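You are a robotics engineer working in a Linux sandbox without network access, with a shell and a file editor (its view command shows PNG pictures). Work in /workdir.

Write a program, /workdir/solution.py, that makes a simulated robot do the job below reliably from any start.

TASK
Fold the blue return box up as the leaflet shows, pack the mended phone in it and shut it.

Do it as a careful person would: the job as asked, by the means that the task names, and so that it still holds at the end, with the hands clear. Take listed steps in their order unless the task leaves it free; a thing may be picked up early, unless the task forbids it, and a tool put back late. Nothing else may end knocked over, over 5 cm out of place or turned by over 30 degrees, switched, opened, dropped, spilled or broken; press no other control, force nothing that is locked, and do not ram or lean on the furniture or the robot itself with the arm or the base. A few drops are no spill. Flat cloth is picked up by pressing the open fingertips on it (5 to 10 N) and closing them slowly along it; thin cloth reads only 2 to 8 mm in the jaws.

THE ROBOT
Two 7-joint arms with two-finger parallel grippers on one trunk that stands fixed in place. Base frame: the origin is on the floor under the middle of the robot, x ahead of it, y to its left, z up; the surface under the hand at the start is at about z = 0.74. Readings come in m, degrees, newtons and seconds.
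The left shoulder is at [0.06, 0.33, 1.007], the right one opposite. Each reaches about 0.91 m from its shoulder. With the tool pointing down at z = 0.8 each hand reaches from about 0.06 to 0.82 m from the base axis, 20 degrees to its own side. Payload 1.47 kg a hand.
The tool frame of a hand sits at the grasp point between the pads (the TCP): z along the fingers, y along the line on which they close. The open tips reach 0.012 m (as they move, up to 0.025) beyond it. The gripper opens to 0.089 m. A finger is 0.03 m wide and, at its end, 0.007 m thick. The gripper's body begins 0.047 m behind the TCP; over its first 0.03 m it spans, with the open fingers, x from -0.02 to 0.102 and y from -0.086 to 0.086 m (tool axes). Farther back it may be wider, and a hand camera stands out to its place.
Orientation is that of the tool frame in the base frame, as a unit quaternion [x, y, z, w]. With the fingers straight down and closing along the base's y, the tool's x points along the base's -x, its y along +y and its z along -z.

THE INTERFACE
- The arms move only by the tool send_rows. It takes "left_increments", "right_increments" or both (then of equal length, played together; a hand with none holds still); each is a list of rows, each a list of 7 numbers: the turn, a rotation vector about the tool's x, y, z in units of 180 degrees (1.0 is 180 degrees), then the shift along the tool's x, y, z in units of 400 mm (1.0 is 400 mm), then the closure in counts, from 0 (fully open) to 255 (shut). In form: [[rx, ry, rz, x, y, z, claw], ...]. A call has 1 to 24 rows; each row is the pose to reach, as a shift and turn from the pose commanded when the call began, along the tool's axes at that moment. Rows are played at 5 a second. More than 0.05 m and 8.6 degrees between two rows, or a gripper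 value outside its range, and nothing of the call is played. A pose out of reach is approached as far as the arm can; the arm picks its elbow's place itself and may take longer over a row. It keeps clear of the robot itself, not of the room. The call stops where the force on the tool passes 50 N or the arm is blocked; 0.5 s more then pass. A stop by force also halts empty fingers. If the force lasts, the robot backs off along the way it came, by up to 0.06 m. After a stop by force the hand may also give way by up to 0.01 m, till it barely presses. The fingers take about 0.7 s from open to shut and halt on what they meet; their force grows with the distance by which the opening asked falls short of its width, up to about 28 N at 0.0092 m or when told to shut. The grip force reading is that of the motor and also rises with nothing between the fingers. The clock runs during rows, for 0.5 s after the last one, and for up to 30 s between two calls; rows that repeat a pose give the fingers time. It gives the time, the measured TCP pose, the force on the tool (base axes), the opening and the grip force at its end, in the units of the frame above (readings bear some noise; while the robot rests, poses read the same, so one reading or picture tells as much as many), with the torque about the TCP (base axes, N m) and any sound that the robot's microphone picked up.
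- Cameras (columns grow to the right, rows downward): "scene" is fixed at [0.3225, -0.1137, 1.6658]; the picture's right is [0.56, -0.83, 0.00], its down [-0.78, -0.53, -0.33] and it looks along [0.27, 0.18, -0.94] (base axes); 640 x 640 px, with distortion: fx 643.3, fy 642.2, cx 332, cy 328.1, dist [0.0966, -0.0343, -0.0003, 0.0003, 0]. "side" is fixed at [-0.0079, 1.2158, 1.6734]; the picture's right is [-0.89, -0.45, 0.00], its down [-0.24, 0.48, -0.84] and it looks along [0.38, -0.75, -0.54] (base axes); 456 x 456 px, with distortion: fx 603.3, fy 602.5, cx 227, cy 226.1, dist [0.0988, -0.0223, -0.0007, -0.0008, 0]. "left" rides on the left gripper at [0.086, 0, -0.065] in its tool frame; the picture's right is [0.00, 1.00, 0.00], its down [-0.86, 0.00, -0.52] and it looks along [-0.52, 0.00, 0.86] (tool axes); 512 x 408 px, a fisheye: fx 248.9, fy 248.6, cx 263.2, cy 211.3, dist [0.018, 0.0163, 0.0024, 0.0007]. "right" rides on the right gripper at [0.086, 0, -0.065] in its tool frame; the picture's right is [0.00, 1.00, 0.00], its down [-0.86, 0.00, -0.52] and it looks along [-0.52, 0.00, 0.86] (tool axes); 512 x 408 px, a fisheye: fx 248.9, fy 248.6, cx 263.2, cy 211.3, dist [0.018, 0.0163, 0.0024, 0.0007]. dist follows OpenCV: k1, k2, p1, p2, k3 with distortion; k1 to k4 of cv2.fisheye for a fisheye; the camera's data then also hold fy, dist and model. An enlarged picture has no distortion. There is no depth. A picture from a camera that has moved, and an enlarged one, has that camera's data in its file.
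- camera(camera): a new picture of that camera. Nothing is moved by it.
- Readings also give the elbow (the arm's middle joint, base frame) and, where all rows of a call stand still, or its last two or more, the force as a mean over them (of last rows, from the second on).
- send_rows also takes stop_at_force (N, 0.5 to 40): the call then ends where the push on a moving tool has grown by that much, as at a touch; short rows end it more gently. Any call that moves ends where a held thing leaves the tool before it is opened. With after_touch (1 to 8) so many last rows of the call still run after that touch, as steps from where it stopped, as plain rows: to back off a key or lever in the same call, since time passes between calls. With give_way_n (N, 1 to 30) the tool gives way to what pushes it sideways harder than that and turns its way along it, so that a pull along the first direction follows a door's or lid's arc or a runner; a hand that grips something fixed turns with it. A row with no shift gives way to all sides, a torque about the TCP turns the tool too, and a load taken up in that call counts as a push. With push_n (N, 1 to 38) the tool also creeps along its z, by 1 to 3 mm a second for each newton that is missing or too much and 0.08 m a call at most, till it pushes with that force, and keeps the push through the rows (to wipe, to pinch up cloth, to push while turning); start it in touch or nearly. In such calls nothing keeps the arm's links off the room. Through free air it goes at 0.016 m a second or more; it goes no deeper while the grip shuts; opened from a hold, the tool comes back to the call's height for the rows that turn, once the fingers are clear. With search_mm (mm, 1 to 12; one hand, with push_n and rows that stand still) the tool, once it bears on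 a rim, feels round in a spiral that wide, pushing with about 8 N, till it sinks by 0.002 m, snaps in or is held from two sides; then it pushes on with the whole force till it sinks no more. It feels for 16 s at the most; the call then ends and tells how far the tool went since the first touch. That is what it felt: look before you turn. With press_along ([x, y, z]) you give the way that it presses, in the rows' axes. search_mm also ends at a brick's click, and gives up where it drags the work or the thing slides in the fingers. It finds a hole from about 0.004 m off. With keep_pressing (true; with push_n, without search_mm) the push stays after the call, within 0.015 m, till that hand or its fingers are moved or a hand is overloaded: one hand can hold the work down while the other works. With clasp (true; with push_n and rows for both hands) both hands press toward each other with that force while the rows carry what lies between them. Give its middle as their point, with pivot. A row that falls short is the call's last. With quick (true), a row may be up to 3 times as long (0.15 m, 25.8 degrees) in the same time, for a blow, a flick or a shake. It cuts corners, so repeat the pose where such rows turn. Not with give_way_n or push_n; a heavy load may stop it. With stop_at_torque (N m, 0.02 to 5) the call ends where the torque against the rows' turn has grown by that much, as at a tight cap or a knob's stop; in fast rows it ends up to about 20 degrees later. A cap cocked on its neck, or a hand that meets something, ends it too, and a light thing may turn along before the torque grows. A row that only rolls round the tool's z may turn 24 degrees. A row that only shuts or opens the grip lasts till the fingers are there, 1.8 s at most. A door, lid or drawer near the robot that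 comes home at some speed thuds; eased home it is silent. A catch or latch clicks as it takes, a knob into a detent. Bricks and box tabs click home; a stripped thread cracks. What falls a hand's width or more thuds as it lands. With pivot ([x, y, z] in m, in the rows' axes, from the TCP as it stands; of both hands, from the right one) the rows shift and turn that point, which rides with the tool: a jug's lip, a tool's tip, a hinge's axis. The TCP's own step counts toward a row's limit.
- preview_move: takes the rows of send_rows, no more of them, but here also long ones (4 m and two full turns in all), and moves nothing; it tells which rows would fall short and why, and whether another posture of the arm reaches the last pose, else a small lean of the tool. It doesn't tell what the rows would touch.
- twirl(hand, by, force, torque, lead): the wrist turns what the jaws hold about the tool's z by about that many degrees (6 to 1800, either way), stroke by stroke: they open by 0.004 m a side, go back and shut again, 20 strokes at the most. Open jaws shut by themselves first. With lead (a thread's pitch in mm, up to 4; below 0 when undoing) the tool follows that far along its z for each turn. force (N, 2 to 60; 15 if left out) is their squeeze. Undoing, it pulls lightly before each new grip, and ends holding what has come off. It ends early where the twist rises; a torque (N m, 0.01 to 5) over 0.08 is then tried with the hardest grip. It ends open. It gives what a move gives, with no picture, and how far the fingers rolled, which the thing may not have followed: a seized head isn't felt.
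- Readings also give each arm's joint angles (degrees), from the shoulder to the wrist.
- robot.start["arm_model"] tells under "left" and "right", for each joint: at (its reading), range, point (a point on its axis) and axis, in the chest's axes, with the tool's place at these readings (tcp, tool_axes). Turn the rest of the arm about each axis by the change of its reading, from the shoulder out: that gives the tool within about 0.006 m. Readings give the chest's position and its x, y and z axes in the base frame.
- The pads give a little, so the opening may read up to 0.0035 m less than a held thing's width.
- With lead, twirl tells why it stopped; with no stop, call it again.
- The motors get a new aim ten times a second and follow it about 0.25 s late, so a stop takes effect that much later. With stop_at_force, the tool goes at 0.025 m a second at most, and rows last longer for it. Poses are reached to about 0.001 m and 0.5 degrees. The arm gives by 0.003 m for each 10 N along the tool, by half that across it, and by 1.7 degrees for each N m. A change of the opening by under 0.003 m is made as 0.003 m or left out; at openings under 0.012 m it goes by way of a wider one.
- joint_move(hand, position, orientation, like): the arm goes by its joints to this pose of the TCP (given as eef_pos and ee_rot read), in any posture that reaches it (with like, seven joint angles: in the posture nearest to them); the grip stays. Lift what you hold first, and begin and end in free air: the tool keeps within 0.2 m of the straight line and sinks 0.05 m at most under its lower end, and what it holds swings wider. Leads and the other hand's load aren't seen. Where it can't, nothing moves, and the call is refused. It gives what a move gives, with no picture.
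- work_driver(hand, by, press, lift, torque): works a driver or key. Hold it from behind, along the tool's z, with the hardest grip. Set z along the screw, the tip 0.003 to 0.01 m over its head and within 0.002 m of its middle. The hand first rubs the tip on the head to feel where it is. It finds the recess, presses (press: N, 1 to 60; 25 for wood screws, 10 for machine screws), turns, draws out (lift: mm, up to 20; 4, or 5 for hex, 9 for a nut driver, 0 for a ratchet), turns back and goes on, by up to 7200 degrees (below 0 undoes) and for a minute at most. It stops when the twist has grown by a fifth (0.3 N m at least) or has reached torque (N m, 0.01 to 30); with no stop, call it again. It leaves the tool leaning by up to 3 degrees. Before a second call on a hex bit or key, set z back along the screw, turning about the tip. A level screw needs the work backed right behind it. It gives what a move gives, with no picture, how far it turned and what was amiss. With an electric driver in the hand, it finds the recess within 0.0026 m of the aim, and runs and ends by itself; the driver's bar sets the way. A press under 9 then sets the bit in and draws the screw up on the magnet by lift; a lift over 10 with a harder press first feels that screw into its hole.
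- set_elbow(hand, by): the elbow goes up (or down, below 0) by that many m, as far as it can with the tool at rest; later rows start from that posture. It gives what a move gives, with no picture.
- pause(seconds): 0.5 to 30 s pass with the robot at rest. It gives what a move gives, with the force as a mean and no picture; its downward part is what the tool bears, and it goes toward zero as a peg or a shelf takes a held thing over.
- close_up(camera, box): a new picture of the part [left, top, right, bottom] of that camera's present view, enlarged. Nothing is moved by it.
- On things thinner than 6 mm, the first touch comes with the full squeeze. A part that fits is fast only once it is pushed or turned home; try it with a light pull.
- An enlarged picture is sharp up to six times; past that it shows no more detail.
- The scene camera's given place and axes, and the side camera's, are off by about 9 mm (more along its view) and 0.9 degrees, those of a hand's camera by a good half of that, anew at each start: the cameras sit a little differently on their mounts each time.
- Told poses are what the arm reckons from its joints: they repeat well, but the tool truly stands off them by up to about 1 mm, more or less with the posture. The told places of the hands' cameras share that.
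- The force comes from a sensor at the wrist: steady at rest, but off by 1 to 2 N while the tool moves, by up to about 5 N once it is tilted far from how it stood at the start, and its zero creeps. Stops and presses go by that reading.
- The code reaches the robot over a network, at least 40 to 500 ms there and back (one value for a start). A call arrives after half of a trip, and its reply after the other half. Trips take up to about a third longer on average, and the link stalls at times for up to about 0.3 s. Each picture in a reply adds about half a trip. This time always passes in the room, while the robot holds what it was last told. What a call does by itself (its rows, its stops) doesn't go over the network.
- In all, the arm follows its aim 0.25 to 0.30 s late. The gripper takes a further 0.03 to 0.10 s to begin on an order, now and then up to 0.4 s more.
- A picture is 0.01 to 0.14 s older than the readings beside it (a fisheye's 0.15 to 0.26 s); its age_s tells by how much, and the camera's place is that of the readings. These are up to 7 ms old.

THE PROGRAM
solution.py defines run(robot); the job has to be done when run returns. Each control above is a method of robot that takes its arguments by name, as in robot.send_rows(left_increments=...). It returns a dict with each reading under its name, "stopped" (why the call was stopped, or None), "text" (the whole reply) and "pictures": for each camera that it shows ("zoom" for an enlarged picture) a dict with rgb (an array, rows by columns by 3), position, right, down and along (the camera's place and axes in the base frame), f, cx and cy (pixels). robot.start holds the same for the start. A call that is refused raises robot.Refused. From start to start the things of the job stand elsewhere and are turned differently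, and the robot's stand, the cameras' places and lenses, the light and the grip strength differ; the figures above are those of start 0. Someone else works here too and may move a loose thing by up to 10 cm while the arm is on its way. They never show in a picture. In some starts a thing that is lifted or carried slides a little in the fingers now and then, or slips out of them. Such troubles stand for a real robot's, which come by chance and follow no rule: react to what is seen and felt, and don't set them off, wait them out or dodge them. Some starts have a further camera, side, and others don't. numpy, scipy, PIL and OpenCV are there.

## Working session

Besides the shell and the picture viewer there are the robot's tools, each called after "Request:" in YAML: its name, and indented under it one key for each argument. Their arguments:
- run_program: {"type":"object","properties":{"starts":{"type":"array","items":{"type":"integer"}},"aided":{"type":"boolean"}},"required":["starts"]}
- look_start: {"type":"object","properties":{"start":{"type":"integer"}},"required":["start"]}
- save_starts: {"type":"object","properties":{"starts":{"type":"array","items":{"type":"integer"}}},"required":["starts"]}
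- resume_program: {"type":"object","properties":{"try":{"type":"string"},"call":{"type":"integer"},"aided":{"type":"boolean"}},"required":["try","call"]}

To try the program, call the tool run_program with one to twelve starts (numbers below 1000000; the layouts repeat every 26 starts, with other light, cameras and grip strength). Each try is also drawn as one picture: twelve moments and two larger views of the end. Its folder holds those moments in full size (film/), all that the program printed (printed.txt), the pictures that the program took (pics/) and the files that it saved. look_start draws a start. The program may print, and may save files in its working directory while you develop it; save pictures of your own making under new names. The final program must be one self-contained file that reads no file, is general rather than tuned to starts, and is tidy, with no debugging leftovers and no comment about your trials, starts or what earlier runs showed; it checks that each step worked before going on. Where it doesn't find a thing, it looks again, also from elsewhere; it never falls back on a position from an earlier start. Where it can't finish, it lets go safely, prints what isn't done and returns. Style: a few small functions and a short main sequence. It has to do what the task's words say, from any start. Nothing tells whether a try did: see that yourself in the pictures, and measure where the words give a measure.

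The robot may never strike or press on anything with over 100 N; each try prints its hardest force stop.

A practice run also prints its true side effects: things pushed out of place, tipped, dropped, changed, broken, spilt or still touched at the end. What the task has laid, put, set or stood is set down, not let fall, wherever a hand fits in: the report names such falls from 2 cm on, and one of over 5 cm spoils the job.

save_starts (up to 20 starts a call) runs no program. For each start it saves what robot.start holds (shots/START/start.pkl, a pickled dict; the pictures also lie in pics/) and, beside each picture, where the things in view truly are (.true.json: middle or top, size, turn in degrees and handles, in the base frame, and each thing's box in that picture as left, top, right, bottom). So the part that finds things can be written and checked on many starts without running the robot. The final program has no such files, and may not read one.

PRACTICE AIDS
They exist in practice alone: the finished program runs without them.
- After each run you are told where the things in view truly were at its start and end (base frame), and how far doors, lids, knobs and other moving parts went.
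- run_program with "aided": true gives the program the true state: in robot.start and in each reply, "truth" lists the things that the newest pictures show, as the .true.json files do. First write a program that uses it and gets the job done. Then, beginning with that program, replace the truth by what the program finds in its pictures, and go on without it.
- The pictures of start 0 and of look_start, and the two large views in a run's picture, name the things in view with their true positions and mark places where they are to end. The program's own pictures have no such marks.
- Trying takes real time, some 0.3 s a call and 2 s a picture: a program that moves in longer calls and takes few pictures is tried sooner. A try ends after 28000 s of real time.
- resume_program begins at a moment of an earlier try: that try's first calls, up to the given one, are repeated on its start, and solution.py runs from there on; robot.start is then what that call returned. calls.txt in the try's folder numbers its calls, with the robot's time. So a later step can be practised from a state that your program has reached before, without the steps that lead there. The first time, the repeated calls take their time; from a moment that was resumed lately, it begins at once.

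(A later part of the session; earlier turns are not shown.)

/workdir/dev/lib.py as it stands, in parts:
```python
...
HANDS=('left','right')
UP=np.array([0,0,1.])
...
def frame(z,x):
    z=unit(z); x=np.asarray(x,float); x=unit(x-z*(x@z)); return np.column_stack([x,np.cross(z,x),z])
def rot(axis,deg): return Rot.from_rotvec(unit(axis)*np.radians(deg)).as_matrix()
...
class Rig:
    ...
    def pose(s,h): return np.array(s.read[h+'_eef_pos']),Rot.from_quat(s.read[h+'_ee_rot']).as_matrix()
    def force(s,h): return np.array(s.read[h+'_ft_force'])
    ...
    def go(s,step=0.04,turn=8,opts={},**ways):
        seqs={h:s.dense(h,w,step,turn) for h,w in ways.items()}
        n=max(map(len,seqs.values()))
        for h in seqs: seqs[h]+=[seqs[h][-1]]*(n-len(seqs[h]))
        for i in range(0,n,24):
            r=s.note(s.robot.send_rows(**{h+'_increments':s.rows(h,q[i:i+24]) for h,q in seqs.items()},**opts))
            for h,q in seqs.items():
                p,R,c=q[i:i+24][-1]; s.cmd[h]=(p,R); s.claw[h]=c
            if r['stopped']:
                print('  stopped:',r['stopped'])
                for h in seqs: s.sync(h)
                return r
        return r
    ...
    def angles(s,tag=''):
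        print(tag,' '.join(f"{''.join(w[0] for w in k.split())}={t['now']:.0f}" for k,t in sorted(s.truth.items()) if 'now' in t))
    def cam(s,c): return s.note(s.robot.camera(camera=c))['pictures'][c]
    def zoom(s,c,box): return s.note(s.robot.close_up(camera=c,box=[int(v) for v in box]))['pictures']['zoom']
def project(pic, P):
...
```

```bash
cd /workdir; head -70 runs/005_start6/printed.txt | cut -c1-260; cat runs/005_start6/calls.txt | head -14; ls runs/005_start6/pics
```

```text
time: 1.2
left_eef_pos: [0.4499, 0.2003, 0.9498]
left_ee_rot: [-0.001, 1.0, 0.001, 0.001]
left_ft_force: [-0.3, 0.3, 0.2]
left_torque: [-0.03, -0.04, 0.0]
left_gripper_width: 0.0887
left_finger_force: 0.0
left_joint angles: [-80.1, 37.7, 110.1, 128.3, -37.6, 71.1, -131.1]
left_elbow: [0.1371, 0.4838, 1.2501]
right_eef_pos: [0.4504, -0.2, 0.9004]
right_ee_rot: [0.0, 1.0, -0.002, -0.003]
right_ft_force: [0.6, 0.0, 0.0]
right_torque: [0.0, 0.07, 0.0]
right_gripper_width: 0.0
right_finger_force: 21.5
right_joint angles: [36.4, -6.1, -17.7, 135.0, -2.4, 51.3, -159.7]
right_elbow: [0.084, -0.3321, 1.3042]
left joints allow a turn about the tool's z of: [60.0, -330.0]
right joints allow a turn about the tool's z of: [330.0, -10.0]
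chest position: [0.0001, -0.0001, 1.007]
chest axes: [[1.0, 0.0, -0.0001], [0.0, 1.0, 0.0], [0.0001, 0.0, 1.0]] dict_keys(['stopped', 'text', 'time', 'left_eef_pos', 'left_ee_rot', 'left_ft_force', 'left_torque', 'left_gripper_width', 'left_finger_force', 'left_joint angles', 'left_elbow', 'right_eef
 t=5 l p=[0.4497 0.2995 0.9997] e=[-0.3 -0.5 -0.3] F=[0.  0.2 0.2] w=0.0887 r p=[ 0.4495 -0.05    1.0494] e=[-0.5 -0.  -0.6] F=[-0.6 -0.9 -0.2] w=0.0
  stopped: stopped in row 6 (right hand): the arm was blocked (forearm on something outside); the commanded pose is now the measured one
before t=16 l p=[0.4494 0.2967 1.0002] e=[-0.6 -3.3  0.2] F=[0.  0.2 0. ] w=0.0887 r p=[ 0.421  -0.2007  0.7801] e=[ 1.  -0.7  0.1] F=[ 0.1 -0.3 -0.3] w=0.0
  stopped: stopped in row 10 (right hand): the force on the tool changed by as much as was asked; the commanded pose now lies on the row's line, as far along as the tool got
touch t=18 l p=[0.4493 0.2968 1.0002] e=[-0.7 -3.2  0.2] F=[0.  0.2 0.1] w=0.0887 r p=[ 0.4204 -0.2003  0.7644] e=[0. 0. 0.] F=[-0.2 -0.3  0.5] w=0.0
time: 18.4
left_eef_pos: [0.4493, 0.2968, 1.0002]
left_ee_rot: [0.003, 1.0, 0.0, 0.002]
left_ft_force: [0.0, 0.2, 0.1]
left_torque: [-0.03, 0.01, 0.0]
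left_gripper_width: 0.0887
left_finger_force: 0.1
left_joint angles: [-94.7, 46.0, 118.8, 125.4, -39.6, 83.0, -141.1]
left_elbow: [0.0899, 0.5271, 1.229]
right_eef_pos: [0.4204, -0.2003, 0.7644]
right_ee_rot: [0.0, 1.0, 0.0, 0.001]
right_ft_force: [-0.2, -0.3, 0.5]
right_torque: [0.0, -0.03, 0.0]
right_gripper_width: 0.0
right_finger_force: 21.9
right_joint angles: [66.2, 11.6, -43.8, 146.7, 18.5, 26.0, -173.7]
right_elbow: [0.1321, -0.257, 1.2857]
right joints allow a turn about the tool's z of: [360.0, 0.0]
chest position: [-0.0, -0.0001, 1.007]
chest axes: [[1.0, 0.0, 0.0], [0.0, 1.0, 0.0], [0.0, 0.0, 1.0]]
hardest press of base, trunk or arm so far: 159 N
stops so far: 1
stopped in row 10 (right hand): the force on the tool changed by as much as was asked; the commanded pose now lies on the row's line, as far along as the tool got
before t=21 l p=[0.4493 0.2968 1.0002] e=[-0.7 -3.2  0.2] F=[0.1 0.5 0. ] w=0.0887 r p=[ 0.4198 -0.2002  0.7792] e=[-0.2 -0.2 -0.8] F=[ 0.3 -0.3  0. ] w=0.0201
  stopped: stopped in row 10 (right hand): the force on the tool changed by as much as was asked; the commanded pose now lies on the row's line, as far along as the tool got
touch t=23 l p=[0.4493 0.2968 1.0002] e=[-0.7 -3.2  0.2] F=[-0.1  0.5  0.2] w=0.0887 r p=[ 0.4203 -0.2003  0.7654] e=[0. 0. 0.] F=[0.  0.  0.2] w=0.0201
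before t=25 l p=[0.4493 0.2968 1.0002] e=[-0.7 -3.2  0.2] F=[0.1 0.2 0.2] w=0.0887 r p=[ 0.42   -0.2001  0.7795] e=[ 0.  -0.1 -0.5] F=[ 0.  -0.1 -0.3] w=0.04
  stopped: stopped in row 11 (right hand): the force on the tool changed by as much as was asked; the commanded pose now lies on the row's line, as far along as the tool got
touch t=28 l p=[0.4493 0.2968 1.0002] e=[-0.7 -3.2  0.2] F=[-0.3  0.3  0.3] w=0.0887 r p=[ 0.4199 -0.2001  0.7642] e=[0. 0. 0.] F=[0.  0.  0.2] w=0.04
before t=30 l p=[0.4493 0.2968 1.0002] e=[-0.7 -3.2  0.2] F=[-0.3  0.2  0.3] w=0.0887 r p=[ 0.4198 -0.2     0.7795] e=[-0.2  0.  -0.5] F=[ 0.3 -0.1 -0.1] w=0.0601
  stopped: stopped in row 12 (right hand): the force on the tool changed by as much as was asked; the commanded pose now lies on the row's line, as far along as the tool got
touch t=33 l p=[0.4493 0.2968 1.0002] e=[-0.7 -3.2  0.2] F=[0.1 0.2 0.3] w=0.0887 r p=[ 0.4198 -0.1999  0.7611] e=[0. 0. 0.] F=[ 0.2 -0.3  0.3] w=0.0601
before t=35 l p=[0.4494 0.2968 1.0002] e=[-0.6 -3.2  0.2] F=[0.  0.1 0.1] w=0.0887 r p=[ 0.4199 -0.1998  0.7796] e=[-0.1  0.2 -0.4] F=[0.1 0.2 0. ] w=0.0887
  stopped: stopped in row 16 (right hand): the force on the tool changed by as much as was asked; the commanded pose now lies on the row's line, as far along as the tool got
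touch t=39 l p=[0.4493 0.2968 1.0002] e=[-0.7 -3.2  0.2] F=[0.2 0.3 0.1] w=0.0887 r p=[ 0.4201 -0.1997  0.7522] e=[0. 0. 0.] F=[0.4 0.3 0.5] w=0.0887
25.333274126052856
1 1.2 s send_rows
2 4.9 s send_rows
3 5.0 s camera
4 5.2 s close_up
5 5.4 s close_up
6 6.9 s send_rows
7 7.0 s close_up
8 10.8 s send_rows
9 10.9 s close_up
10 14.3 s send_rows
11 15.7 s send_rows
12 18.4 s send_rows
13 19.3 s send_rows
14 20.6 s send_rows
000_left.json
000_left.png
000_right.json
000_right.png
000_scene.json
000_scene.png
000_side.json
000_side.png
003_scene.json
003_scene.png
004_zoom.json
004_zoom.png
005_zoom.json
005_zoom.png
007_zoom.json
007_zoom.png
010_zoom.json
010_zoom.png
```

View /workdir/runs/005_start6/film.png

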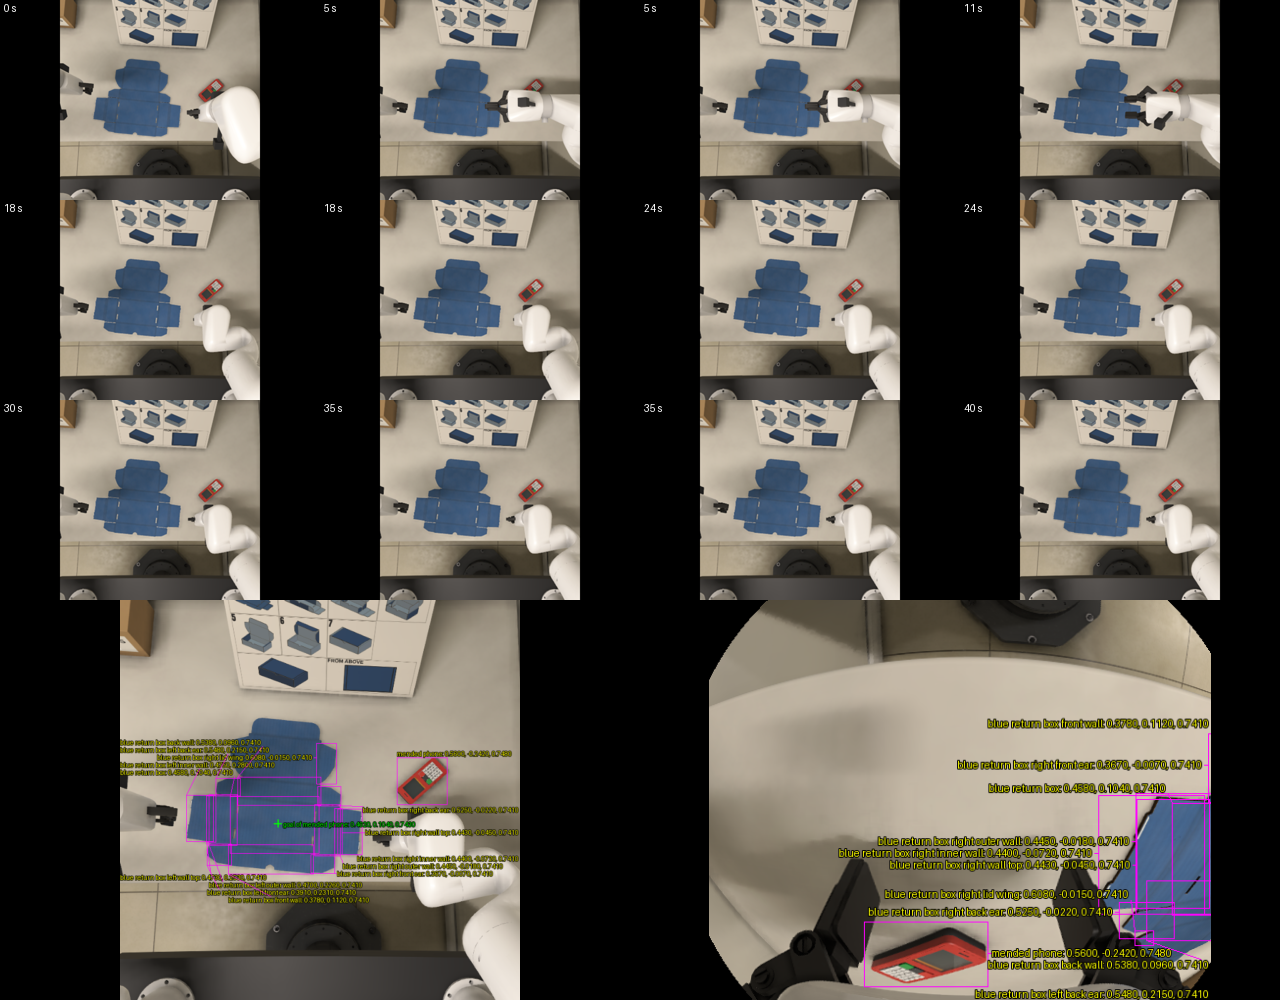

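```bash
cd /workdir; python3 -c "
import cv2,numpy as np
I=[cv2.resize(cv2.imread(f'runs/005_start6/pics/{n}_zoom.png'),(640,640)) for n in ('004','005','007','010')]
I=[(255*(i/255.)**0.6).astype(np.uint8) for i in I]
cv2.imwrite('dev/v.png',np.vstack([np.hstack(I[:2]),np.hstack(I[2:])]))"; cat runs/005_start6/pics/005_zoom.json
```

```text
{"position": [0.3688, -0.0154, 1.7104], "right": [0.0093, -1.0, 0.0], "down": [-0.9898, -0.0092, -0.1422], "along": [0.1422, 0.0013, -0.9898], "f": 3907.5, "cx": 115.0, "cy": 236.1, "age_s": 0.045}
```

View /workdir/dev/v.png

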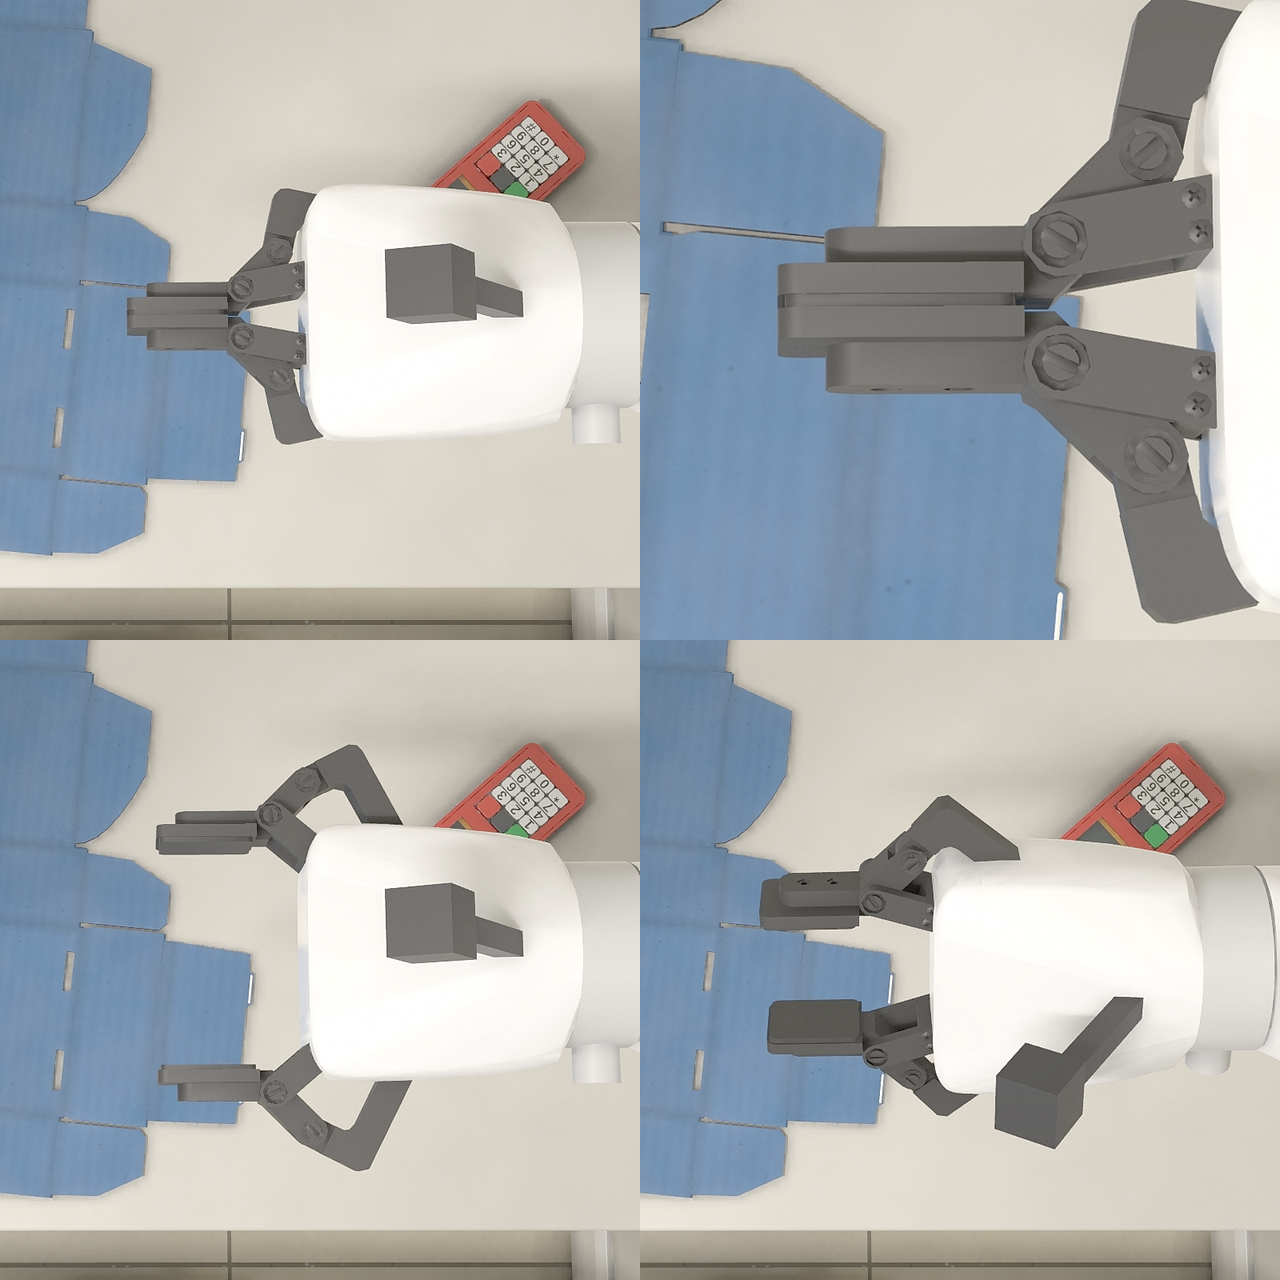

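```bash
cd /workdir; cat >> dev/lib.py <<'E'
TZ=0.740
def tipoff(c):
    w=0.0888*(1-c/255); return float(np.interp(w,[0,0.01,0.02,0.04,0.06,0.075,0.0888],[0.0246,0.0251,0.0252,0.0241,0.0209,0.0168,0.0121]))
class Box:
    def __init__(s,c,yaw):
        s.c=np.array([c[0],c[1],TZ]); s.R=rot(UP,yaw); s.yaw=yaw
    def p(s,x,y,z): return s.c+s.R@np.array([x,y,z])/1000
    def inv(s,p): return s.R.T@(np.asarray(p)-s.c)*1000
    def ori(s,z,x): return s.R@frame(z,x)
    def tip(s,xyz,R,c=255,off=(0,0,0)):
        return (s.p(*xyz)-R@(np.array([0,0,tipoff(c)])+np.array(off)/1000),R,c)
def boxof(g):
    t=g.truth['blue return box']; return Box(t['centre'],t['yaw'])
def S(a): return np.sin(np.radians(a))
def C(a): return np.cos(np.radians(a))
def rep(g,B,h,tag=''):
    p,R=g.pose(h); tip=B.inv(p+R[:,2]*tipoff(g.claw[h]))
    g.angles(f"{tag} tip={np.round(tip,1)} F={np.round(B.R.T@g.force(h),1)}")
def press(g,B,h,xy,R,c=255,F=8,z0=12):
    g.go(**{h:[B.tip((*xy,z0),R,c)]})
    g.go(step=0.003,**{h:[B.tip((*xy,-4),R,c)]},opts=dict(stop_at_force=2))
    p,R=g.cmd[h]; g.go(**{h:[(p-UP*F*0.0003,R)]})
E
cat > dev/e2.py <<'E'
def run(robot):
    g=Rig(robot); B=boxof(g)
    RL=B.ori([S(15),0,-C(15)],[0,-1,0]); RR=B.ori([0,0,-1],[0,-1,0])
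    g.go(left=[B.tip((-60,0,100),RL)],right=[B.tip((220,0,100),RR)])
    press(g,B,'left',(-60,0),RL); rep(g,B,'left','hold')
    g.go(right=[B.tip((220,0,10),RR)])
    g.go(step=0.003,right=[B.tip((220,0,-4),RR)],opts=dict(stop_at_force=2)); rep(g,B,'right','table')
    g.go(right=[B.tip((220,0,0.6),RR)])
    g.go(step=0.001,right=[B.tip((200,0,0.6),RR)],opts=dict(stop_at_force=2)); rep(g,B,'right','edge')
    x=B.inv(g.pose('right')[0])[0]-0.5
    r=x-6.5-98.3
    for a in (1,2,4,7,10,15,20,30):
        g.go(step=0.002,right=[B.tip((98.3+6.5+r*C(a)-a*0.3,0,0.6+r*S(a)),RR)]); rep(g,B,'right',f'a{a}')
    g.cam('side');g.angles()
E
cat dev/lib.py dev/e2.py > solution.py
```

```text
(no output)
```

Request:
run_program:
  starts: [6]
  aided: true

```text
start 6: the program ran to its end; ended at 25 s after 17 calls; force stops 0; side effects: return box is still touched; picture: runs/006_start6/film.png
truly, at the start (base frame, m): blue return box middle [0.458, 0.104, 0.741], turned -96.0 degrees; mended phone middle [0.56, -0.242, 0.748], turned 41.0 degrees; blue return box inside top [0.462, 0.104, 0.743], turned -96.0 degrees; blue return box left inner wall middle [0.475, 0.28, 0.741], turned to 0.0 degrees (shut 90.0, open 0.0); blue return box left wall top middle [0.473, 0.253, 0.741], turned to 0.0 degrees (shut 90.0, open 0.0); blue return box left outer wall middle [0.47, 0.226, 0.741], turned to 0.0 degrees (shut 90.0, open 0.0); blue return box left back ear middle [0.548, 0.215, 0.741], turned to 0.0 degrees (shut 90.0, open 0.0); blue return box right inner wall middle [0.44, -0.072, 0.741], turned to 0.0 degrees (shut 90.0, open 0.0); blue return box left front ear middle [0.391, 0.231, 0.741], turned to -0.0 degrees (shut 90.0, open 0.0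); blue return box left lid wing middle [0.629, 0.192, 0.741], turned to 0.0 degrees (shut 90.0, open 0.0); blue return box right wall top middle [0.443, -0.045, 0.741], turned to 0.0 degrees (shut 90.0, open 0.0); blue return box right outer wall middle [0.445, -0.018, 0.741], turned to 0.0 degrees (shut 90.0, open 0.0); blue return box back wall middle [0.538, 0.096, 0.741], turned to -0.0 degrees (shut 90.0, open 0.0); blue return box right front ear middle [0.367, -0.007, 0.741], turned to -0.0 degrees (shut 90.0, open 0.0); blue return box right back ear middle [0.525, -0.022, 0.741], turned to 0.0 degrees (shut 90.0, open 0.0); blue return box front wall middle [0.378, 0.112, 0.741], turned to 0.0 degrees (shut 90.0, open 0.0)
truly, at the end (base frame, m): blue return box middle [0.458, 0.104, 0.741], turned -96.0 degrees; mended phone middle [0.56, -0.242, 0.748], turned 41.0 degrees; blue return box inside top [0.462, 0.104, 0.743], turned -96.0 degrees; blue return box left outer wall middle [0.47, 0.226, 0.742], turned to 0.0 degrees (shut 90.0, open 0.0); blue return box right inner wall middle [0.44, -0.072, 0.742], turned to 0.0 degrees (shut 90.0, open 0.0); blue return box right wall top middle [0.443, -0.045, 0.742], turned to -0.0 degrees (shut 90.0, open 0.0); blue return box left wall top middle [0.473, 0.253, 0.742], turned to -0.0 degrees (shut 90.0, open 0.0); blue return box right outer wall middle [0.446, -0.018, 0.742], turned to 0.0 degrees (shut 90.0, open 0.0); blue return box left back ear middle [0.549, 0.215, 0.742], turned to 0.0 degrees (shut 90.0, open 0.0); blue return box left front ear middle [0.391, 0.231, 0.742], turned to 0.0 degrees (shut 90.0, open 0.0); blue return box back wall middle [0.538, 0.096, 0.742], turned to 0.0 degrees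 (shut 90.0, open 0.0); blue return box front wall middle [0.378, 0.112, 0.742], turned to 0.1 degrees (shut 90.0, open 0.0); blue return box left inner wall middle [0.476, 0.28, 0.742], turned to -0.0 degrees (shut 90.0, open 0.0); blue return box right front ear middle [0.367, -0.007, 0.742], turned to -0.0 degrees (shut 90.0, open 0.0); blue return box right back ear middle [0.525, -0.023, 0.742], turned to 0.0 degrees (shut 90.0, open 0.0); blue return box left lid wing middle [0.629, 0.192, 0.742], turned to -0.0 degrees (shut 90.0, open 0.0)
truly, parts that move: blue return box left inner wall turns from 90 (shut) to 0 (open) degrees: 0 at the start, 0 to 0 on the way, -0 at the end; blue return box left wall top turns from 90 (shut) to 0 (open) degrees: 0 at the start, 0 to 0 on the way, -0 at the end; blue return box left outer wall turns from 90 (shut) to 0 (open) degrees: 0 at the start, 0 to 0 on the way, 0 at the end; blue return box left back ear turns from 90 (shut) to 0 (open) degrees: 0 at the start, 0 to 0 on the way, 0 at the end; blue return box right inner wall turns from 90 (shut) to 0 (open) degrees: 0 at the start, 0 to 0 on the way, 0 at the end; blue return box left front ear turns from 90 (shut) to 0 (open) degrees: -0 at the start, -0 to -0 on the way, 0 at the end; blue return box left lid wing turns from 90 (shut) to 0 (open) degrees: 0 at the start, 0 to 0 on the way, -0 at the end; blue return box right wall top turns from 90 (shut) to 0 (open) degrees: 0 at the start, 0 to 0 on the way, -0 at the end
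  stopped: stopped in row 5 (left hand): the force on the tool changed by as much as was asked; the commanded pose now lies on the row's line, as far along as the tool got
hold tip=[-59.5   0.2   3.2] F=[-1.4 -1.3  5. ] bw=0 fw=0 lbe=0 lfe=0 liw=-0 llw=0 low=0 lwt=-0 l=0 rbe=0 rfe=-0 riw=-0 row=-0 rwt=-0
  stopped: stopped in row 5 (right hand): the force on the tool changed by as much as was asked; the commanded pose now lies on the row's line, as far along as the tool got
table tip=[220.5   0.8  -0.2] F=[ 0.5 -0.5  0.3] bw=0 fw=0 lbe=0 lfe=0 liw=-0 llw=0 low=0 lwt=-0 l=0 rbe=-0 rfe=-0 riw=-0 row=-0 rwt=-0
  stopped: stopped in row 18 (right hand): the force on the tool changed by as much as was asked; the commanded pose now lies on the row's line, as far along as the tool got
edge tip=[205.1   0.2   2.2] F=[-0.  -0.9  3. ] bw=0 fw=0 lbe=0 lfe=0 liw=-0 llw=0 low=0 lwt=-0 l=0 rbe=-0 rfe=-0 riw=0 row=0 rwt=-0
a1 tip=[205.    0.1   2.2] F=[ 1.1 -0.5  3.1] bw=0 fw=0 lbe=0 lfe=0 liw=-0 llw=0 low=0 lwt=-0 l=0 rbe=-0 rfe=-0 riw=0 row=0 rwt=-0
a2 tip=[204.9   0.2   2.5] F=[0.3 0.  1. ] bw=0 fw=0 lbe=0 lfe=0 liw=-0 llw=0 low=0 lwt=-0 l=0 rbe=-0 rfe=-0 riw=0 row=0 rwt=-0
a4 tip=[203.7  -0.3   5.8] F=[-0.1  0.2  0.2] bw=0 fw=0 lbe=0 lfe=0 liw=-0 llw=-0 low=0 lwt=-0 l=0 rbe=-0 rfe=-0 riw=0 row=0 rwt=-0
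a7 tip=[202.7  -0.7  11.3] F=[ 0.2 -0.1 -0.2] bw=0 fw=0 lbe=0 lfe=0 liw=-0 llw=-0 low=0 lwt=-0 l=0 rbe=-0 rfe=-0 riw=0 row=0 rwt=-0
a10 tip=[200.    0.1  16.6] F=[ 0.3 -0.1 -0.1] bw=0 fw=0 lbe=0 lfe=0 liw=-0 llw=-0 low=0 lwt=-0 l=0 rbe=-0 rfe=-0 riw=0 row=0 rwt=-0
a15 tip=[197.   -0.7  24.7] F=[ 0.  -0.3  0. ] bw=0 fw=0 lbe=0 lfe=0 liw=-0 llw=-0 low=0 lwt=-0 l=0 rbe=-0 rfe=-0 riw=0 row=0 rwt=-0
a20 tip=[192.9  -0.7  32.6] F=[-0.2  0.2 -0.1] bw=0 fw=0 lbe=0 lfe=0 liw=-0 llw=-0 low=0 lwt=-0 l=0 rbe=-0 rfe=-0 riw=0 row=0 rwt=-0
a30 tip=[182.8   0.2  49. ] F=[ 0.1  0.2 -0.1] bw=0 fw=0 lbe=0 lfe=0 liw=-0 llw=-0 low=0 lwt=-0 l=0 rbe=0 rfe=-0 riw=0 row=0 rwt=-0
 bw=0 fw=0 lbe=0 lfe=0 liw=-0 llw=-0 low=0 lwt=-0 l=0 rbe=0 rfe=-0 riw=0 row=0 rwt=-0
```

```bash
cd /workdir; cat >> dev/lib.py <<'E'
def rep(g,B,h,tag='',keys=None,off=(0,0,0)):
    p,R=g.pose(h); tip=B.inv(p+R@(np.array([0,0,tipoff(g.claw[h])])+np.array(off)/1000))
    A={''.join(w[0] for w in k.split()):t['now'] for k,t in g.truth.items() if 'now' in t}
    print(f"{tag} tip={np.round(tip,1)} F={np.round(B.R.T@g.force(h),1)}",' '.join(f'{k}={A[k]:.0f}' for k in (keys.split() if keys else sorted(A)) if k in A))
_go=Rig.go
E
sed -i "s/print('  stopped:',r\['stopped'\])/'as much as was asked' in r['stopped'] or print('  stopped:',r['stopped'][:110])/" dev/lib.py
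cat > dev/e2.py <<'E'
def run(robot):
    g=Rig(robot); B=boxof(g); K='row rwt riw'
    RL=B.ori([S(15),0,-C(15)],[0,-1,0]); RR=B.ori([0,0,-1],[0,-1,0])
    g.go(left=[B.tip((-60,0,100),RL)],right=[B.tip((220,0,100),RR)])
    press(g,B,'left',(-60,0),RL,F=12); rep(g,B,'left','hold',K)
    for name,RR,c,off in (('pad8',B.ori([-S(8),0,-C(8)],[0,-1,0]),0,(0,-44.4,0)),('side',B.ori([0,0,-1],[-1,0,0]),255,(-15,0,0))):
        T=lambda x,z:B.tip((x,0,z),RR,c,off)
        g.go(right=[T(215,60)])
        g.go(right=[T(210,10)])
        g.go(step=0.003,right=[T(210,-4)],opts=dict(stop_at_force=2)); rep(g,B,'right',name+' table',K,off)
        p,R=g.pose('right'); z0=B.inv(p+R@(np.array([0,0,tipoff(c)])+np.array(off)/1000))[2]+0.4
        g.go(right=[T(210,z0)])
        g.go(step=0.001,right=[T(195,z0)],opts=dict(stop_at_force=2)); rep(g,B,'right','edge',K,off)
        p,R=g.pose('right'); x=B.inv(p+R@(np.array([0,0,tipoff(c)])+np.array(off)/1000))[0]-0.6
        r=x-98.3
        for a in (0,1,2,4,7,10):
            g.go(step=0.001,right=[T(98.3+r*C(a)-a*0.1,z0+r*S(a))]); rep(g,B,'right',f'a{a}',K,off)
        g.go(right=[T(220,20)]); rep(g,B,'right',f'off',K,off)
        g.go(right=[T(215,60)])
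E
cat dev/lib.py dev/e2.py > solution.py
```

```text
(no output)
```

Request:
run_program:
  starts: [6]
  aided: true

```text
start 6: the program ran to its end; ended at 44 s after 30 calls; force stops 0; side effects: return box is still touched; picture: runs/007_start6/film.png
truly, at the start (base frame, m): blue return box middle [0.458, 0.104, 0.741], turned -96.0 degrees; mended phone middle [0.56, -0.242, 0.748], turned 41.0 degrees; blue return box inside top [0.462, 0.104, 0.743], turned -96.0 degrees; blue return box left inner wall middle [0.475, 0.28, 0.741], turned to 0.0 degrees (shut 90.0, open 0.0); blue return box left wall top middle [0.473, 0.253, 0.741], turned to 0.0 degrees (shut 90.0, open 0.0); blue return box left outer wall middle [0.47, 0.226, 0.741], turned to 0.0 degrees (shut 90.0, open 0.0); blue return box left back ear middle [0.548, 0.215, 0.741], turned to 0.0 degrees (shut 90.0, open 0.0); blue return box right inner wall middle [0.44, -0.072, 0.741], turned to 0.0 degrees (shut 90.0, open 0.0); blue return box left front ear middle [0.391, 0.231, 0.741], turned to -0.0 degrees (shut 90.0, open 0.0); blue return box left lid wing middle [0.629, 0.192, 0.741], turned to 0.0 degrees (shut 90.0, open 0.0); blue return box right wall top middle [0.443, -0.045, 0.741], turned to 0.0 degrees (shut 90.0, open 0.0); blue return box right outer wall middle [0.445, -0.018, 0.741], turned to 0.0 degrees (shut 90.0, open 0.0); blue return box back wall middle [0.538, 0.096, 0.741], turned to -0.0 degrees (shut 90.0, open 0.0); blue return box right front ear middle [0.367, -0.007, 0.741], turned to -0.0 degrees (shut 90.0, open 0.0); blue return box right back ear middle [0.525, -0.022, 0.741], turned to 0.0 degrees (shut 90.0, open 0.0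); blue return box front wall middle [0.378, 0.112, 0.741], turned to 0.0 degrees (shut 90.0, open 0.0)
truly, at the end (base frame, m): blue return box middle [0.459, 0.105, 0.741], turned -96.0 degrees; mended phone middle [0.56, -0.242, 0.748], turned 41.0 degrees; blue return box inside top [0.463, 0.104, 0.743], turned -96.0 degrees; blue return box left outer wall middle [0.471, 0.227, 0.742], turned to 0.0 degrees (shut 90.0, open 0.0); blue return box right inner wall middle [0.441, -0.071, 0.741], turned to 0.0 degrees (shut 90.0, open 0.0); blue return box left wall top middle [0.474, 0.254, 0.742], turned to -0.0 degrees (shut 90.0, open 0.0); blue return box right wall top middle [0.444, -0.044, 0.742], turned to -0.0 degrees (shut 90.0, open 0.0); blue return box left front ear middle [0.392, 0.232, 0.742], turned to 0.0 degrees (shut 90.0, open 0.0); blue return box left back ear middle [0.55, 0.216, 0.742], turned to 0.0 degrees (shut 90.0, open 0.0); blue return box front wall middle [0.379, 0.113, 0.742], turned to 0.1 degrees (shut 90.0, open 0.0); blue return box back wall middle [0.539, 0.097, 0.741], turned to 0.0 degrees (shut 90.0, open 0.0); blue return box right outer wall middle [0.446, -0.017, 0.742], turned to 0.0 degrees (shut 90.0, open 0.0); blue return box left inner wall middle [0.477, 0.281, 0.742], turned to -0.0 degrees (shut 90.0, open 0.0); blue return box right front ear middle [0.368, -0.006, 0.742], turned to -0.0 degrees (shut 90.0, open 0.0); blue return box right back ear middle [0.525, -0.022, 0.741], turned to 0.0 degrees (shut 90.0, open 0.0); blue return box left lid wing middle [0.63, 0.192, 0.741], turned to 0.0 degrees (shut 90.0, open 0.0)
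truly, parts that move: blue return box left inner wall turns from 90 (shut) to 0 (open) degrees: 0 at the start, 0 to 0 on the way, -0 at the end; blue return box left wall top turns from 90 (shut) to 0 (open) degrees: 0 at the start, 0 to 0 on the way, -0 at the end; blue return box left outer wall turns from 90 (shut) to 0 (open) degrees: 0 at the start, 0 to 0 on the way, 0 at the end; blue return box left back ear turns from 90 (shut) to 0 (open) degrees: 0 at the start, 0 to 0 on the way, 0 at the end; blue return box right inner wall turns from 90 (shut) to 0 (open) degrees: 0 at the start, 0 to 0 on the way, 0 at the end; blue return box left front ear turns from 90 (shut) to 0 (open) degrees: -0 at the start, -0 to -0 on the way, 0 at the end; blue return box left lid wing turns from 90 (shut) to 0 (open) degrees: 0 at the start, 0 to 0 on the way, 0 at the end; blue return box right wall top turns from 90 (shut) to 0 (open) degrees: 0 at the start, 0 to 0 on the way, -0 at the end
hold tip=[-59.2   0.3   3.1] F=[-1.8 -2.1  8.2] row=-0 rwt=-0 riw=-0
pad8 table tip=[209.9   0.5   1. ] F=[0.1 0.  0.4] row=0 rwt=-0 riw=-0
edge tip=[199.4   0.2   0.8] F=[0.1 0.3 0. ] row=0 rwt=-0 riw=-0
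a0 tip=[199.3   0.2   1.9] F=[ 0.1  0.3 -0.1] row=0 rwt=-0 riw=-0
a1 tip=[198.3  -0.2   3.9] F=[0.3 0.3 0. ] row=0 rwt=-0 riw=-0
a2 tip=[198.6  -0.1   4.8] F=[0.3 0.3 0. ] row=0 rwt=-0 riw=-0
a4 tip=[198.3  -0.1   9.1] F=[ 0.2  0.1 -0.3] row=0 rwt=-0 riw=-0
a7 tip=[197.6  -0.3  14.1] F=[ 0.9  0.1 -0.2] row=0 rwt=-0 riw=-0
a10 tip=[196.3  -0.4  18.9] F=[0.4 0.6 0.2] row=0 rwt=-0 riw=-0
off tip=[219.9  -0.7  20.3] F=[0.  0.  0.2] row=0 rwt=-0 riw=-0
side table tip=[209.6   0.1   2.6] F=[0.1 0.7 0.3] row=0 rwt=-0 riw=0
edge tip=[195.1   0.1   3.2] F=[ 0.  -0.1  0.2] row=0 rwt=-0 riw=0
a0 tip=[195.2   0.2   3.2] F=[-0.1  0.2  0.2] row=0 rwt=-0 riw=0
a1 tip=[195.1   0.    5. ] F=[ 0.1  0.  -0.2] row=0 rwt=-0 riw=0
a2 tip=[194.9   0.    6. ] F=[-0.   0.3 -0.6] row=0 rwt=-0 riw=0
a4 tip=[194.4   0.1   9.4] F=[ 0.1  0.2 -0.6] row=0 rwt=-0 riw=0
a7 tip=[193.5  -0.   15.1] F=[-0.2  0.2 -0.6] row=0 rwt=-0 riw=0
a10 tip=[192.6   0.8  20.3] F=[-0.2  0.3 -0.1] row=0 rwt=-0 riw=0
off tip=[219.8  -0.4  21. ] F=[ 0.1  0.3 -0.4] row=0 rwt=-0 riw=0
```

```bash
cd /workdir; cat >> dev/lib.py <<'E'
def tippos(g,B,h,off=(0,0,0)):
    p,R=g.pose(h); return B.inv(p+R@(np.array([0,0,tipoff(g.claw[h])])+np.array(off)/1000))
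def snap(g,c,P,half=45):
    if c in HANDS:
        p,R=g.pose(c); pic=dict(g.robot.start['pictures'][c]) if 'pictures' in g.robot.start and c in g.robot.start['pictures'] else dict(f=248.9,cx=263.2,cy=211.3,model='fisheye',dist=[.018,.016,0,0])
        pic.update(position=p+R@[0.086,0,-0.065],right=R@[0,1,0],down=R@[-0.856,0,-0.517],along=R@[-0.517,0,0.856]); W,H=512,408
    else:
        if not hasattr(g,'pic'+c): setattr(g,'pic'+c,g.robot.start['pictures'][c] if c in g.robot.start.get('pictures',{}) else g.cam(c))
        pic=getattr(g,'pic'+c); H,W=pic['rgb'].shape[:2]
    u,v=project(pic,P); u=np.clip(u,half,W-half); v=np.clip(v,half,H-half)
    return g.zoom(c,[u-half,v-half,u+half,v+half])
E
cat > dev/e2.py <<'E'
def run(robot):
    g=Rig(robot); B=boxof(g); K='row rwt riw'
    RL=B.ori([S(15),0,-C(15)],[0,-1,0]); RR=B.ori([0,0,-1],[0,-1,0])
    g.go(left=[B.tip((-60,0,100),RL)],right=[B.tip((220,0,100),RR)])
    press(g,B,'left',(-60,0),RL,F=25); rep(g,B,'left','hold',K)
    for name,RR,c,off in (('pad8',B.ori([-S(8),0,-C(8)],[0,-1,0]),0,(0,-44.4,0)),('side',B.ori([0,0,-1],[-1,0,0]),255,(15,0,0))):
        T=lambda x,z:B.tip((x,0,z),RR,c,off)
        g.go(right=[T(215,60)])
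        g.go(right=[T(210,10)])
        g.go(step=0.003,right=[T(210,-4)],opts=dict(stop_at_force=2)); rep(g,B,'right',name+' table',K,off)
        z0=tippos(g,B,'right',off)[2]-0.3
        for x in (206,203,201,200,199):
            g.go(step=0.002,right=[T(x,z0)]); rep(g,B,'right',f'x{x}',K,off)
        snap(g,'right',B.p(200,0,0))
        r=x-98.3
        for a in (1,2,4,7,10):
            g.go(step=0.001,right=[T(98.3+r*C(a)-a*0.1,z0+r*S(a))]); rep(g,B,'right',f'a{a}',K,off)
            if a==4: snap(g,'right',B.p(200,0,0))
        g.go(right=[T(220,20)]); rep(g,B,'right',f'off',K,off)
        g.go(right=[T(215,60)])
E
cat dev/lib.py dev/e2.py > solution.py
cat > dev/mont.py <<'E'
import sys,glob,cv2,numpy as np
# mont.py rundir pattern cols size
d=sorted(glob.glob(f'/workdir/runs/{sys.argv[1]}*'))[-1]; pat=sys.argv[2] if len(sys.argv)>2 else '*zoom'
cols=int(sys.argv[3]) if len(sys.argv)>3 else 2; sz=int(sys.argv[4]) if len(sys.argv)>4 else 500
F=sorted(glob.glob(f'{d}/pics/{pat}.png'))
if len(sys.argv)>5: F=eval('F['+sys.argv[5]+']')
I=[]
for f in F:
    i=cv2.imread(f); s=sz/max(i.shape[:2]); i=cv2.resize(i,None,fx=s,fy=s,interpolation=cv2.INTER_AREA); o=np.zeros((sz,sz,3),np.uint8); o[:i.shape[0],:i.shape[1]]=(255*(i/255.)**0.7).astype(np.uint8)[:sz,:sz]
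    cv2.putText(o,f.split('/')[-1][:-4],(4,16),0,0.5,(0,0,255),1); I.append(o)
while len(I)%cols: I.append(np.zeros_like(I[0]))
cv2.imwrite('/workdir/dev/v.png',np.vstack([np.hstack(I[i:i+cols]) for i in range(0,len(I),cols)]))
E
```

```text
(no output)
```

Request:
run_program:
  starts: [6]
  aided: true

```text
start 6: the program ran to its end; ended at 45 s after 38 calls; force stops 0; side effects: return box is still touched; picture: runs/008_start6/film.png
truly, at the start (base frame, m): blue return box middle [0.458, 0.104, 0.741], turned -96.0 degrees; mended phone middle [0.56, -0.242, 0.748], turned 41.0 degrees; blue return box inside top [0.462, 0.104, 0.743], turned -96.0 degrees; blue return box left inner wall middle [0.475, 0.28, 0.741], turned to 0.0 degrees (shut 90.0, open 0.0); blue return box left wall top middle [0.473, 0.253, 0.741], turned to 0.0 degrees (shut 90.0, open 0.0); blue return box left outer wall middle [0.47, 0.226, 0.741], turned to 0.0 degrees (shut 90.0, open 0.0); blue return box left back ear middle [0.548, 0.215, 0.741], turned to 0.0 degrees (shut 90.0, open 0.0); blue return box right inner wall middle [0.44, -0.072, 0.741], turned to 0.0 degrees (shut 90.0, open 0.0); blue return box left front ear middle [0.391, 0.231, 0.741], turned to -0.0 degrees (shut 90.0, open 0.0); blue return box left lid wing middle [0.629, 0.192, 0.741], turned to 0.0 degrees (shut 90.0, open 0.0); blue return box right wall top middle [0.443, -0.045, 0.741], turned to 0.0 degrees (shut 90.0, open 0.0); blue return box right outer wall middle [0.445, -0.018, 0.741], turned to 0.0 degrees (shut 90.0, open 0.0); blue return box back wall middle [0.538, 0.096, 0.741], turned to -0.0 degrees (shut 90.0, open 0.0); blue return box right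 front ear middle [0.367, -0.007, 0.741], turned to -0.0 degrees (shut 90.0, open 0.0); blue return box right back ear middle [0.525, -0.022, 0.741], turned to 0.0 degrees (shut 90.0, open 0.0); blue return box front wall middle [0.378, 0.112, 0.741], turned to 0.0 degrees (shut 90.0, open 0.0)
truly, at the end (base frame, m): blue return box middle [0.459, 0.105, 0.741], turned -96.0 degrees; mended phone middle [0.56, -0.242, 0.748], turned 41.0 degrees; blue return box inside top [0.463, 0.104, 0.743], turned -96.0 degrees; blue return box left outer wall middle [0.471, 0.227, 0.742], turned to 0.0 degrees (shut 90.0, open 0.0); blue return box left wall top middle [0.474, 0.254, 0.742], turned to -0.0 degrees (shut 90.0, open 0.0); blue return box right inner wall middle [0.442, -0.071, 0.743], turned to 0.8 degrees (shut 90.0, open 0.0); blue return box left back ear middle [0.55, 0.216, 0.742], turned to 0.0 degrees (shut 90.0, open 0.0); blue return box left front ear middle [0.392, 0.231, 0.742], turned to 0.0 degrees (shut 90.0, open 0.0); blue return box front wall middle [0.379, 0.113, 0.742], turned to 0.1 degrees (shut 90.0, open 0.0); blue return box back wall middle [0.539, 0.097, 0.741], turned to -0.0 degrees (shut 90.0, open 0.0); blue return box left inner wall middle [0.476, 0.281, 0.742], turned to -0.0 degrees (shut 90.0, open 0.0); blue return box right wall top middle [0.444, -0.044, 0.742], turned to 0.7 degrees (shut 90.0, open 0.0); blue return box right outer wall middle [0.447, -0.017, 0.742], turned to 0.9 degrees (shut 90.0, open 0.0); blue return box right front ear middle [0.369, -0.006, 0.742], turned to -0.0 degrees (shut 90.0, open 0.0); blue return box right back ear middle [0.526, -0.022, 0.741], turned to 0.0 degrees (shut 90.0, open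 0.0); blue return box left lid wing middle [0.63, 0.193, 0.741], turned to 0.0 degrees (shut 90.0, open 0.0)
truly, parts that move: blue return box left inner wall turns from 90 (shut) to 0 (open) degrees: 0 at the start, 0 to 0 on the way, -0 at the end; blue return box left wall top turns from 90 (shut) to 0 (open) degrees: 0 at the start, 0 to 0 on the way, -0 at the end; blue return box left outer wall turns from 90 (shut) to 0 (open) degrees: 0 at the start, 0 to 0 on the way, 0 at the end; blue return box left back ear turns from 90 (shut) to 0 (open) degrees: 0 at the start, 0 to 0 on the way, 0 at the end; blue return box right inner wall turns from 90 (shut) to 0 (open) degrees: 0 at the start, 0 to 3.5 on the way, 0.8 at the end; blue return box left front ear turns from 90 (shut) to 0 (open) degrees: -0 at the start, -0 to -0 on the way, 0 at the end; blue return box left lid wing turns from 90 (shut) to 0 (open) degrees: 0 at the start, 0 to 0 on the way, 0 at the end; blue return box right wall top turns from 90 (shut) to 0 (open) degrees: 0 at the start, 0 to 4 on the way, 0.7 at the end
hold tip=[-59.2   0.5   2.9] F=[-3.1 -4.  15.2] row=-0 rwt=-0 riw=-0
pad8 table tip=[210.3   0.    0.9] F=[ 0.3 -0.3  0.4] row=0 rwt=-0 riw=-0
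x206 tip=[206.5   0.1   0.8] F=[ 0.9 -0.4  1.8] row=0 rwt=-0 riw=-0
x203 tip=[203.4   0.5   1. ] F=[ 0.3 -0.2  0.6] row=0 rwt=-0 riw=-0
x201 tip=[201.2   0.6   1. ] F=[0.4 0.  0.1] row=0 rwt=-0 riw=-0
x200 tip=[200.3   0.5   0.9] F=[ 0.3 -0.2  0. ] row=0 rwt=-0 riw=-0
x199 tip=[199.7   0.3   0.8] F=[1.2 0.2 0.2] row=0 rwt=-0 riw=-0
a1 tip=[199.6   0.1   2.2] F=[0.6 0.2 0. ] row=1 rwt=-0 riw=-0
a2 tip=[199.4  -0.2   4. ] F=[ 1.7 -0.1 -0.4] row=1 rwt=0 riw=0
a4 tip=[198.8   0.8   7.3] F=[ 2.5 -0.1 -0.6] row=2 rwt=1 riw=1
a7 tip=[198.2   0.4  12.4] F=[1.4 0.3 0.2] row=4 rwt=2 riw=2
a10 tip=[196.8   0.7  18.4] F=[2.9 0.6 0.2] row=6 rwt=4 riw=4
off tip=[220.1   0.5  20. ] F=[-0.5  0.5  0.2] row=0 rwt=1 riw=1
side table tip=[210.    0.   -0.1] F=[-0.4  0.3  0. ] row=-0 rwt=1 riw=1
x206 tip=[206.9   0.9  -0.2] F=[-0.   0.3  0. ] row=-0 rwt=1 riw=1
x203 tip=[203.8   0.6  -0.4] F=[ 0.1 -0.1 -0.1] row=-0 rwt=1 riw=1
x201 tip=[201.6   0.2  -0.3] F=[ 0.2  0.2 -0.3] row=-0 rwt=1 riw=1
x200 tip=[200.6   0.1  -0.2] F=[ 0.3  0.  -0.1] row=-0 rwt=1 riw=1
x199 tip=[199.6  -0.1  -0.3] F=[ 0.5  0.6 -0.2] row=-0 rwt=1 riw=1
a1 tip=[199.5  -0.1   0.9] F=[ 0.1  0.2 -0.3] row=0 rwt=1 riw=1
a2 tip=[199.6   1.    3.2] F=[ 0.3  0.3 -0.1] row=1 rwt=1 riw=1
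a4 tip=[198.6   0.5   6.4] F=[ 0.1  0.1 -0.1] row=1 rwt=1 riw=1
a7 tip=[198.    0.7  12.1] F=[ 0.3  0.2 -0.1] row=1 rwt=1 riw=1
a10 tip=[197.   -0.   17.4] F=[-0.1 -0.1 -0.5] row=1 rwt=1 riw=1
off tip=[220.1   0.4  19.7] F=[ 0.5 -0.6 -0.2] row=1 rwt=1 riw=1
```

```bash
cd /workdir; python3 dev/mont.py 008
```

```text
(no output)
```

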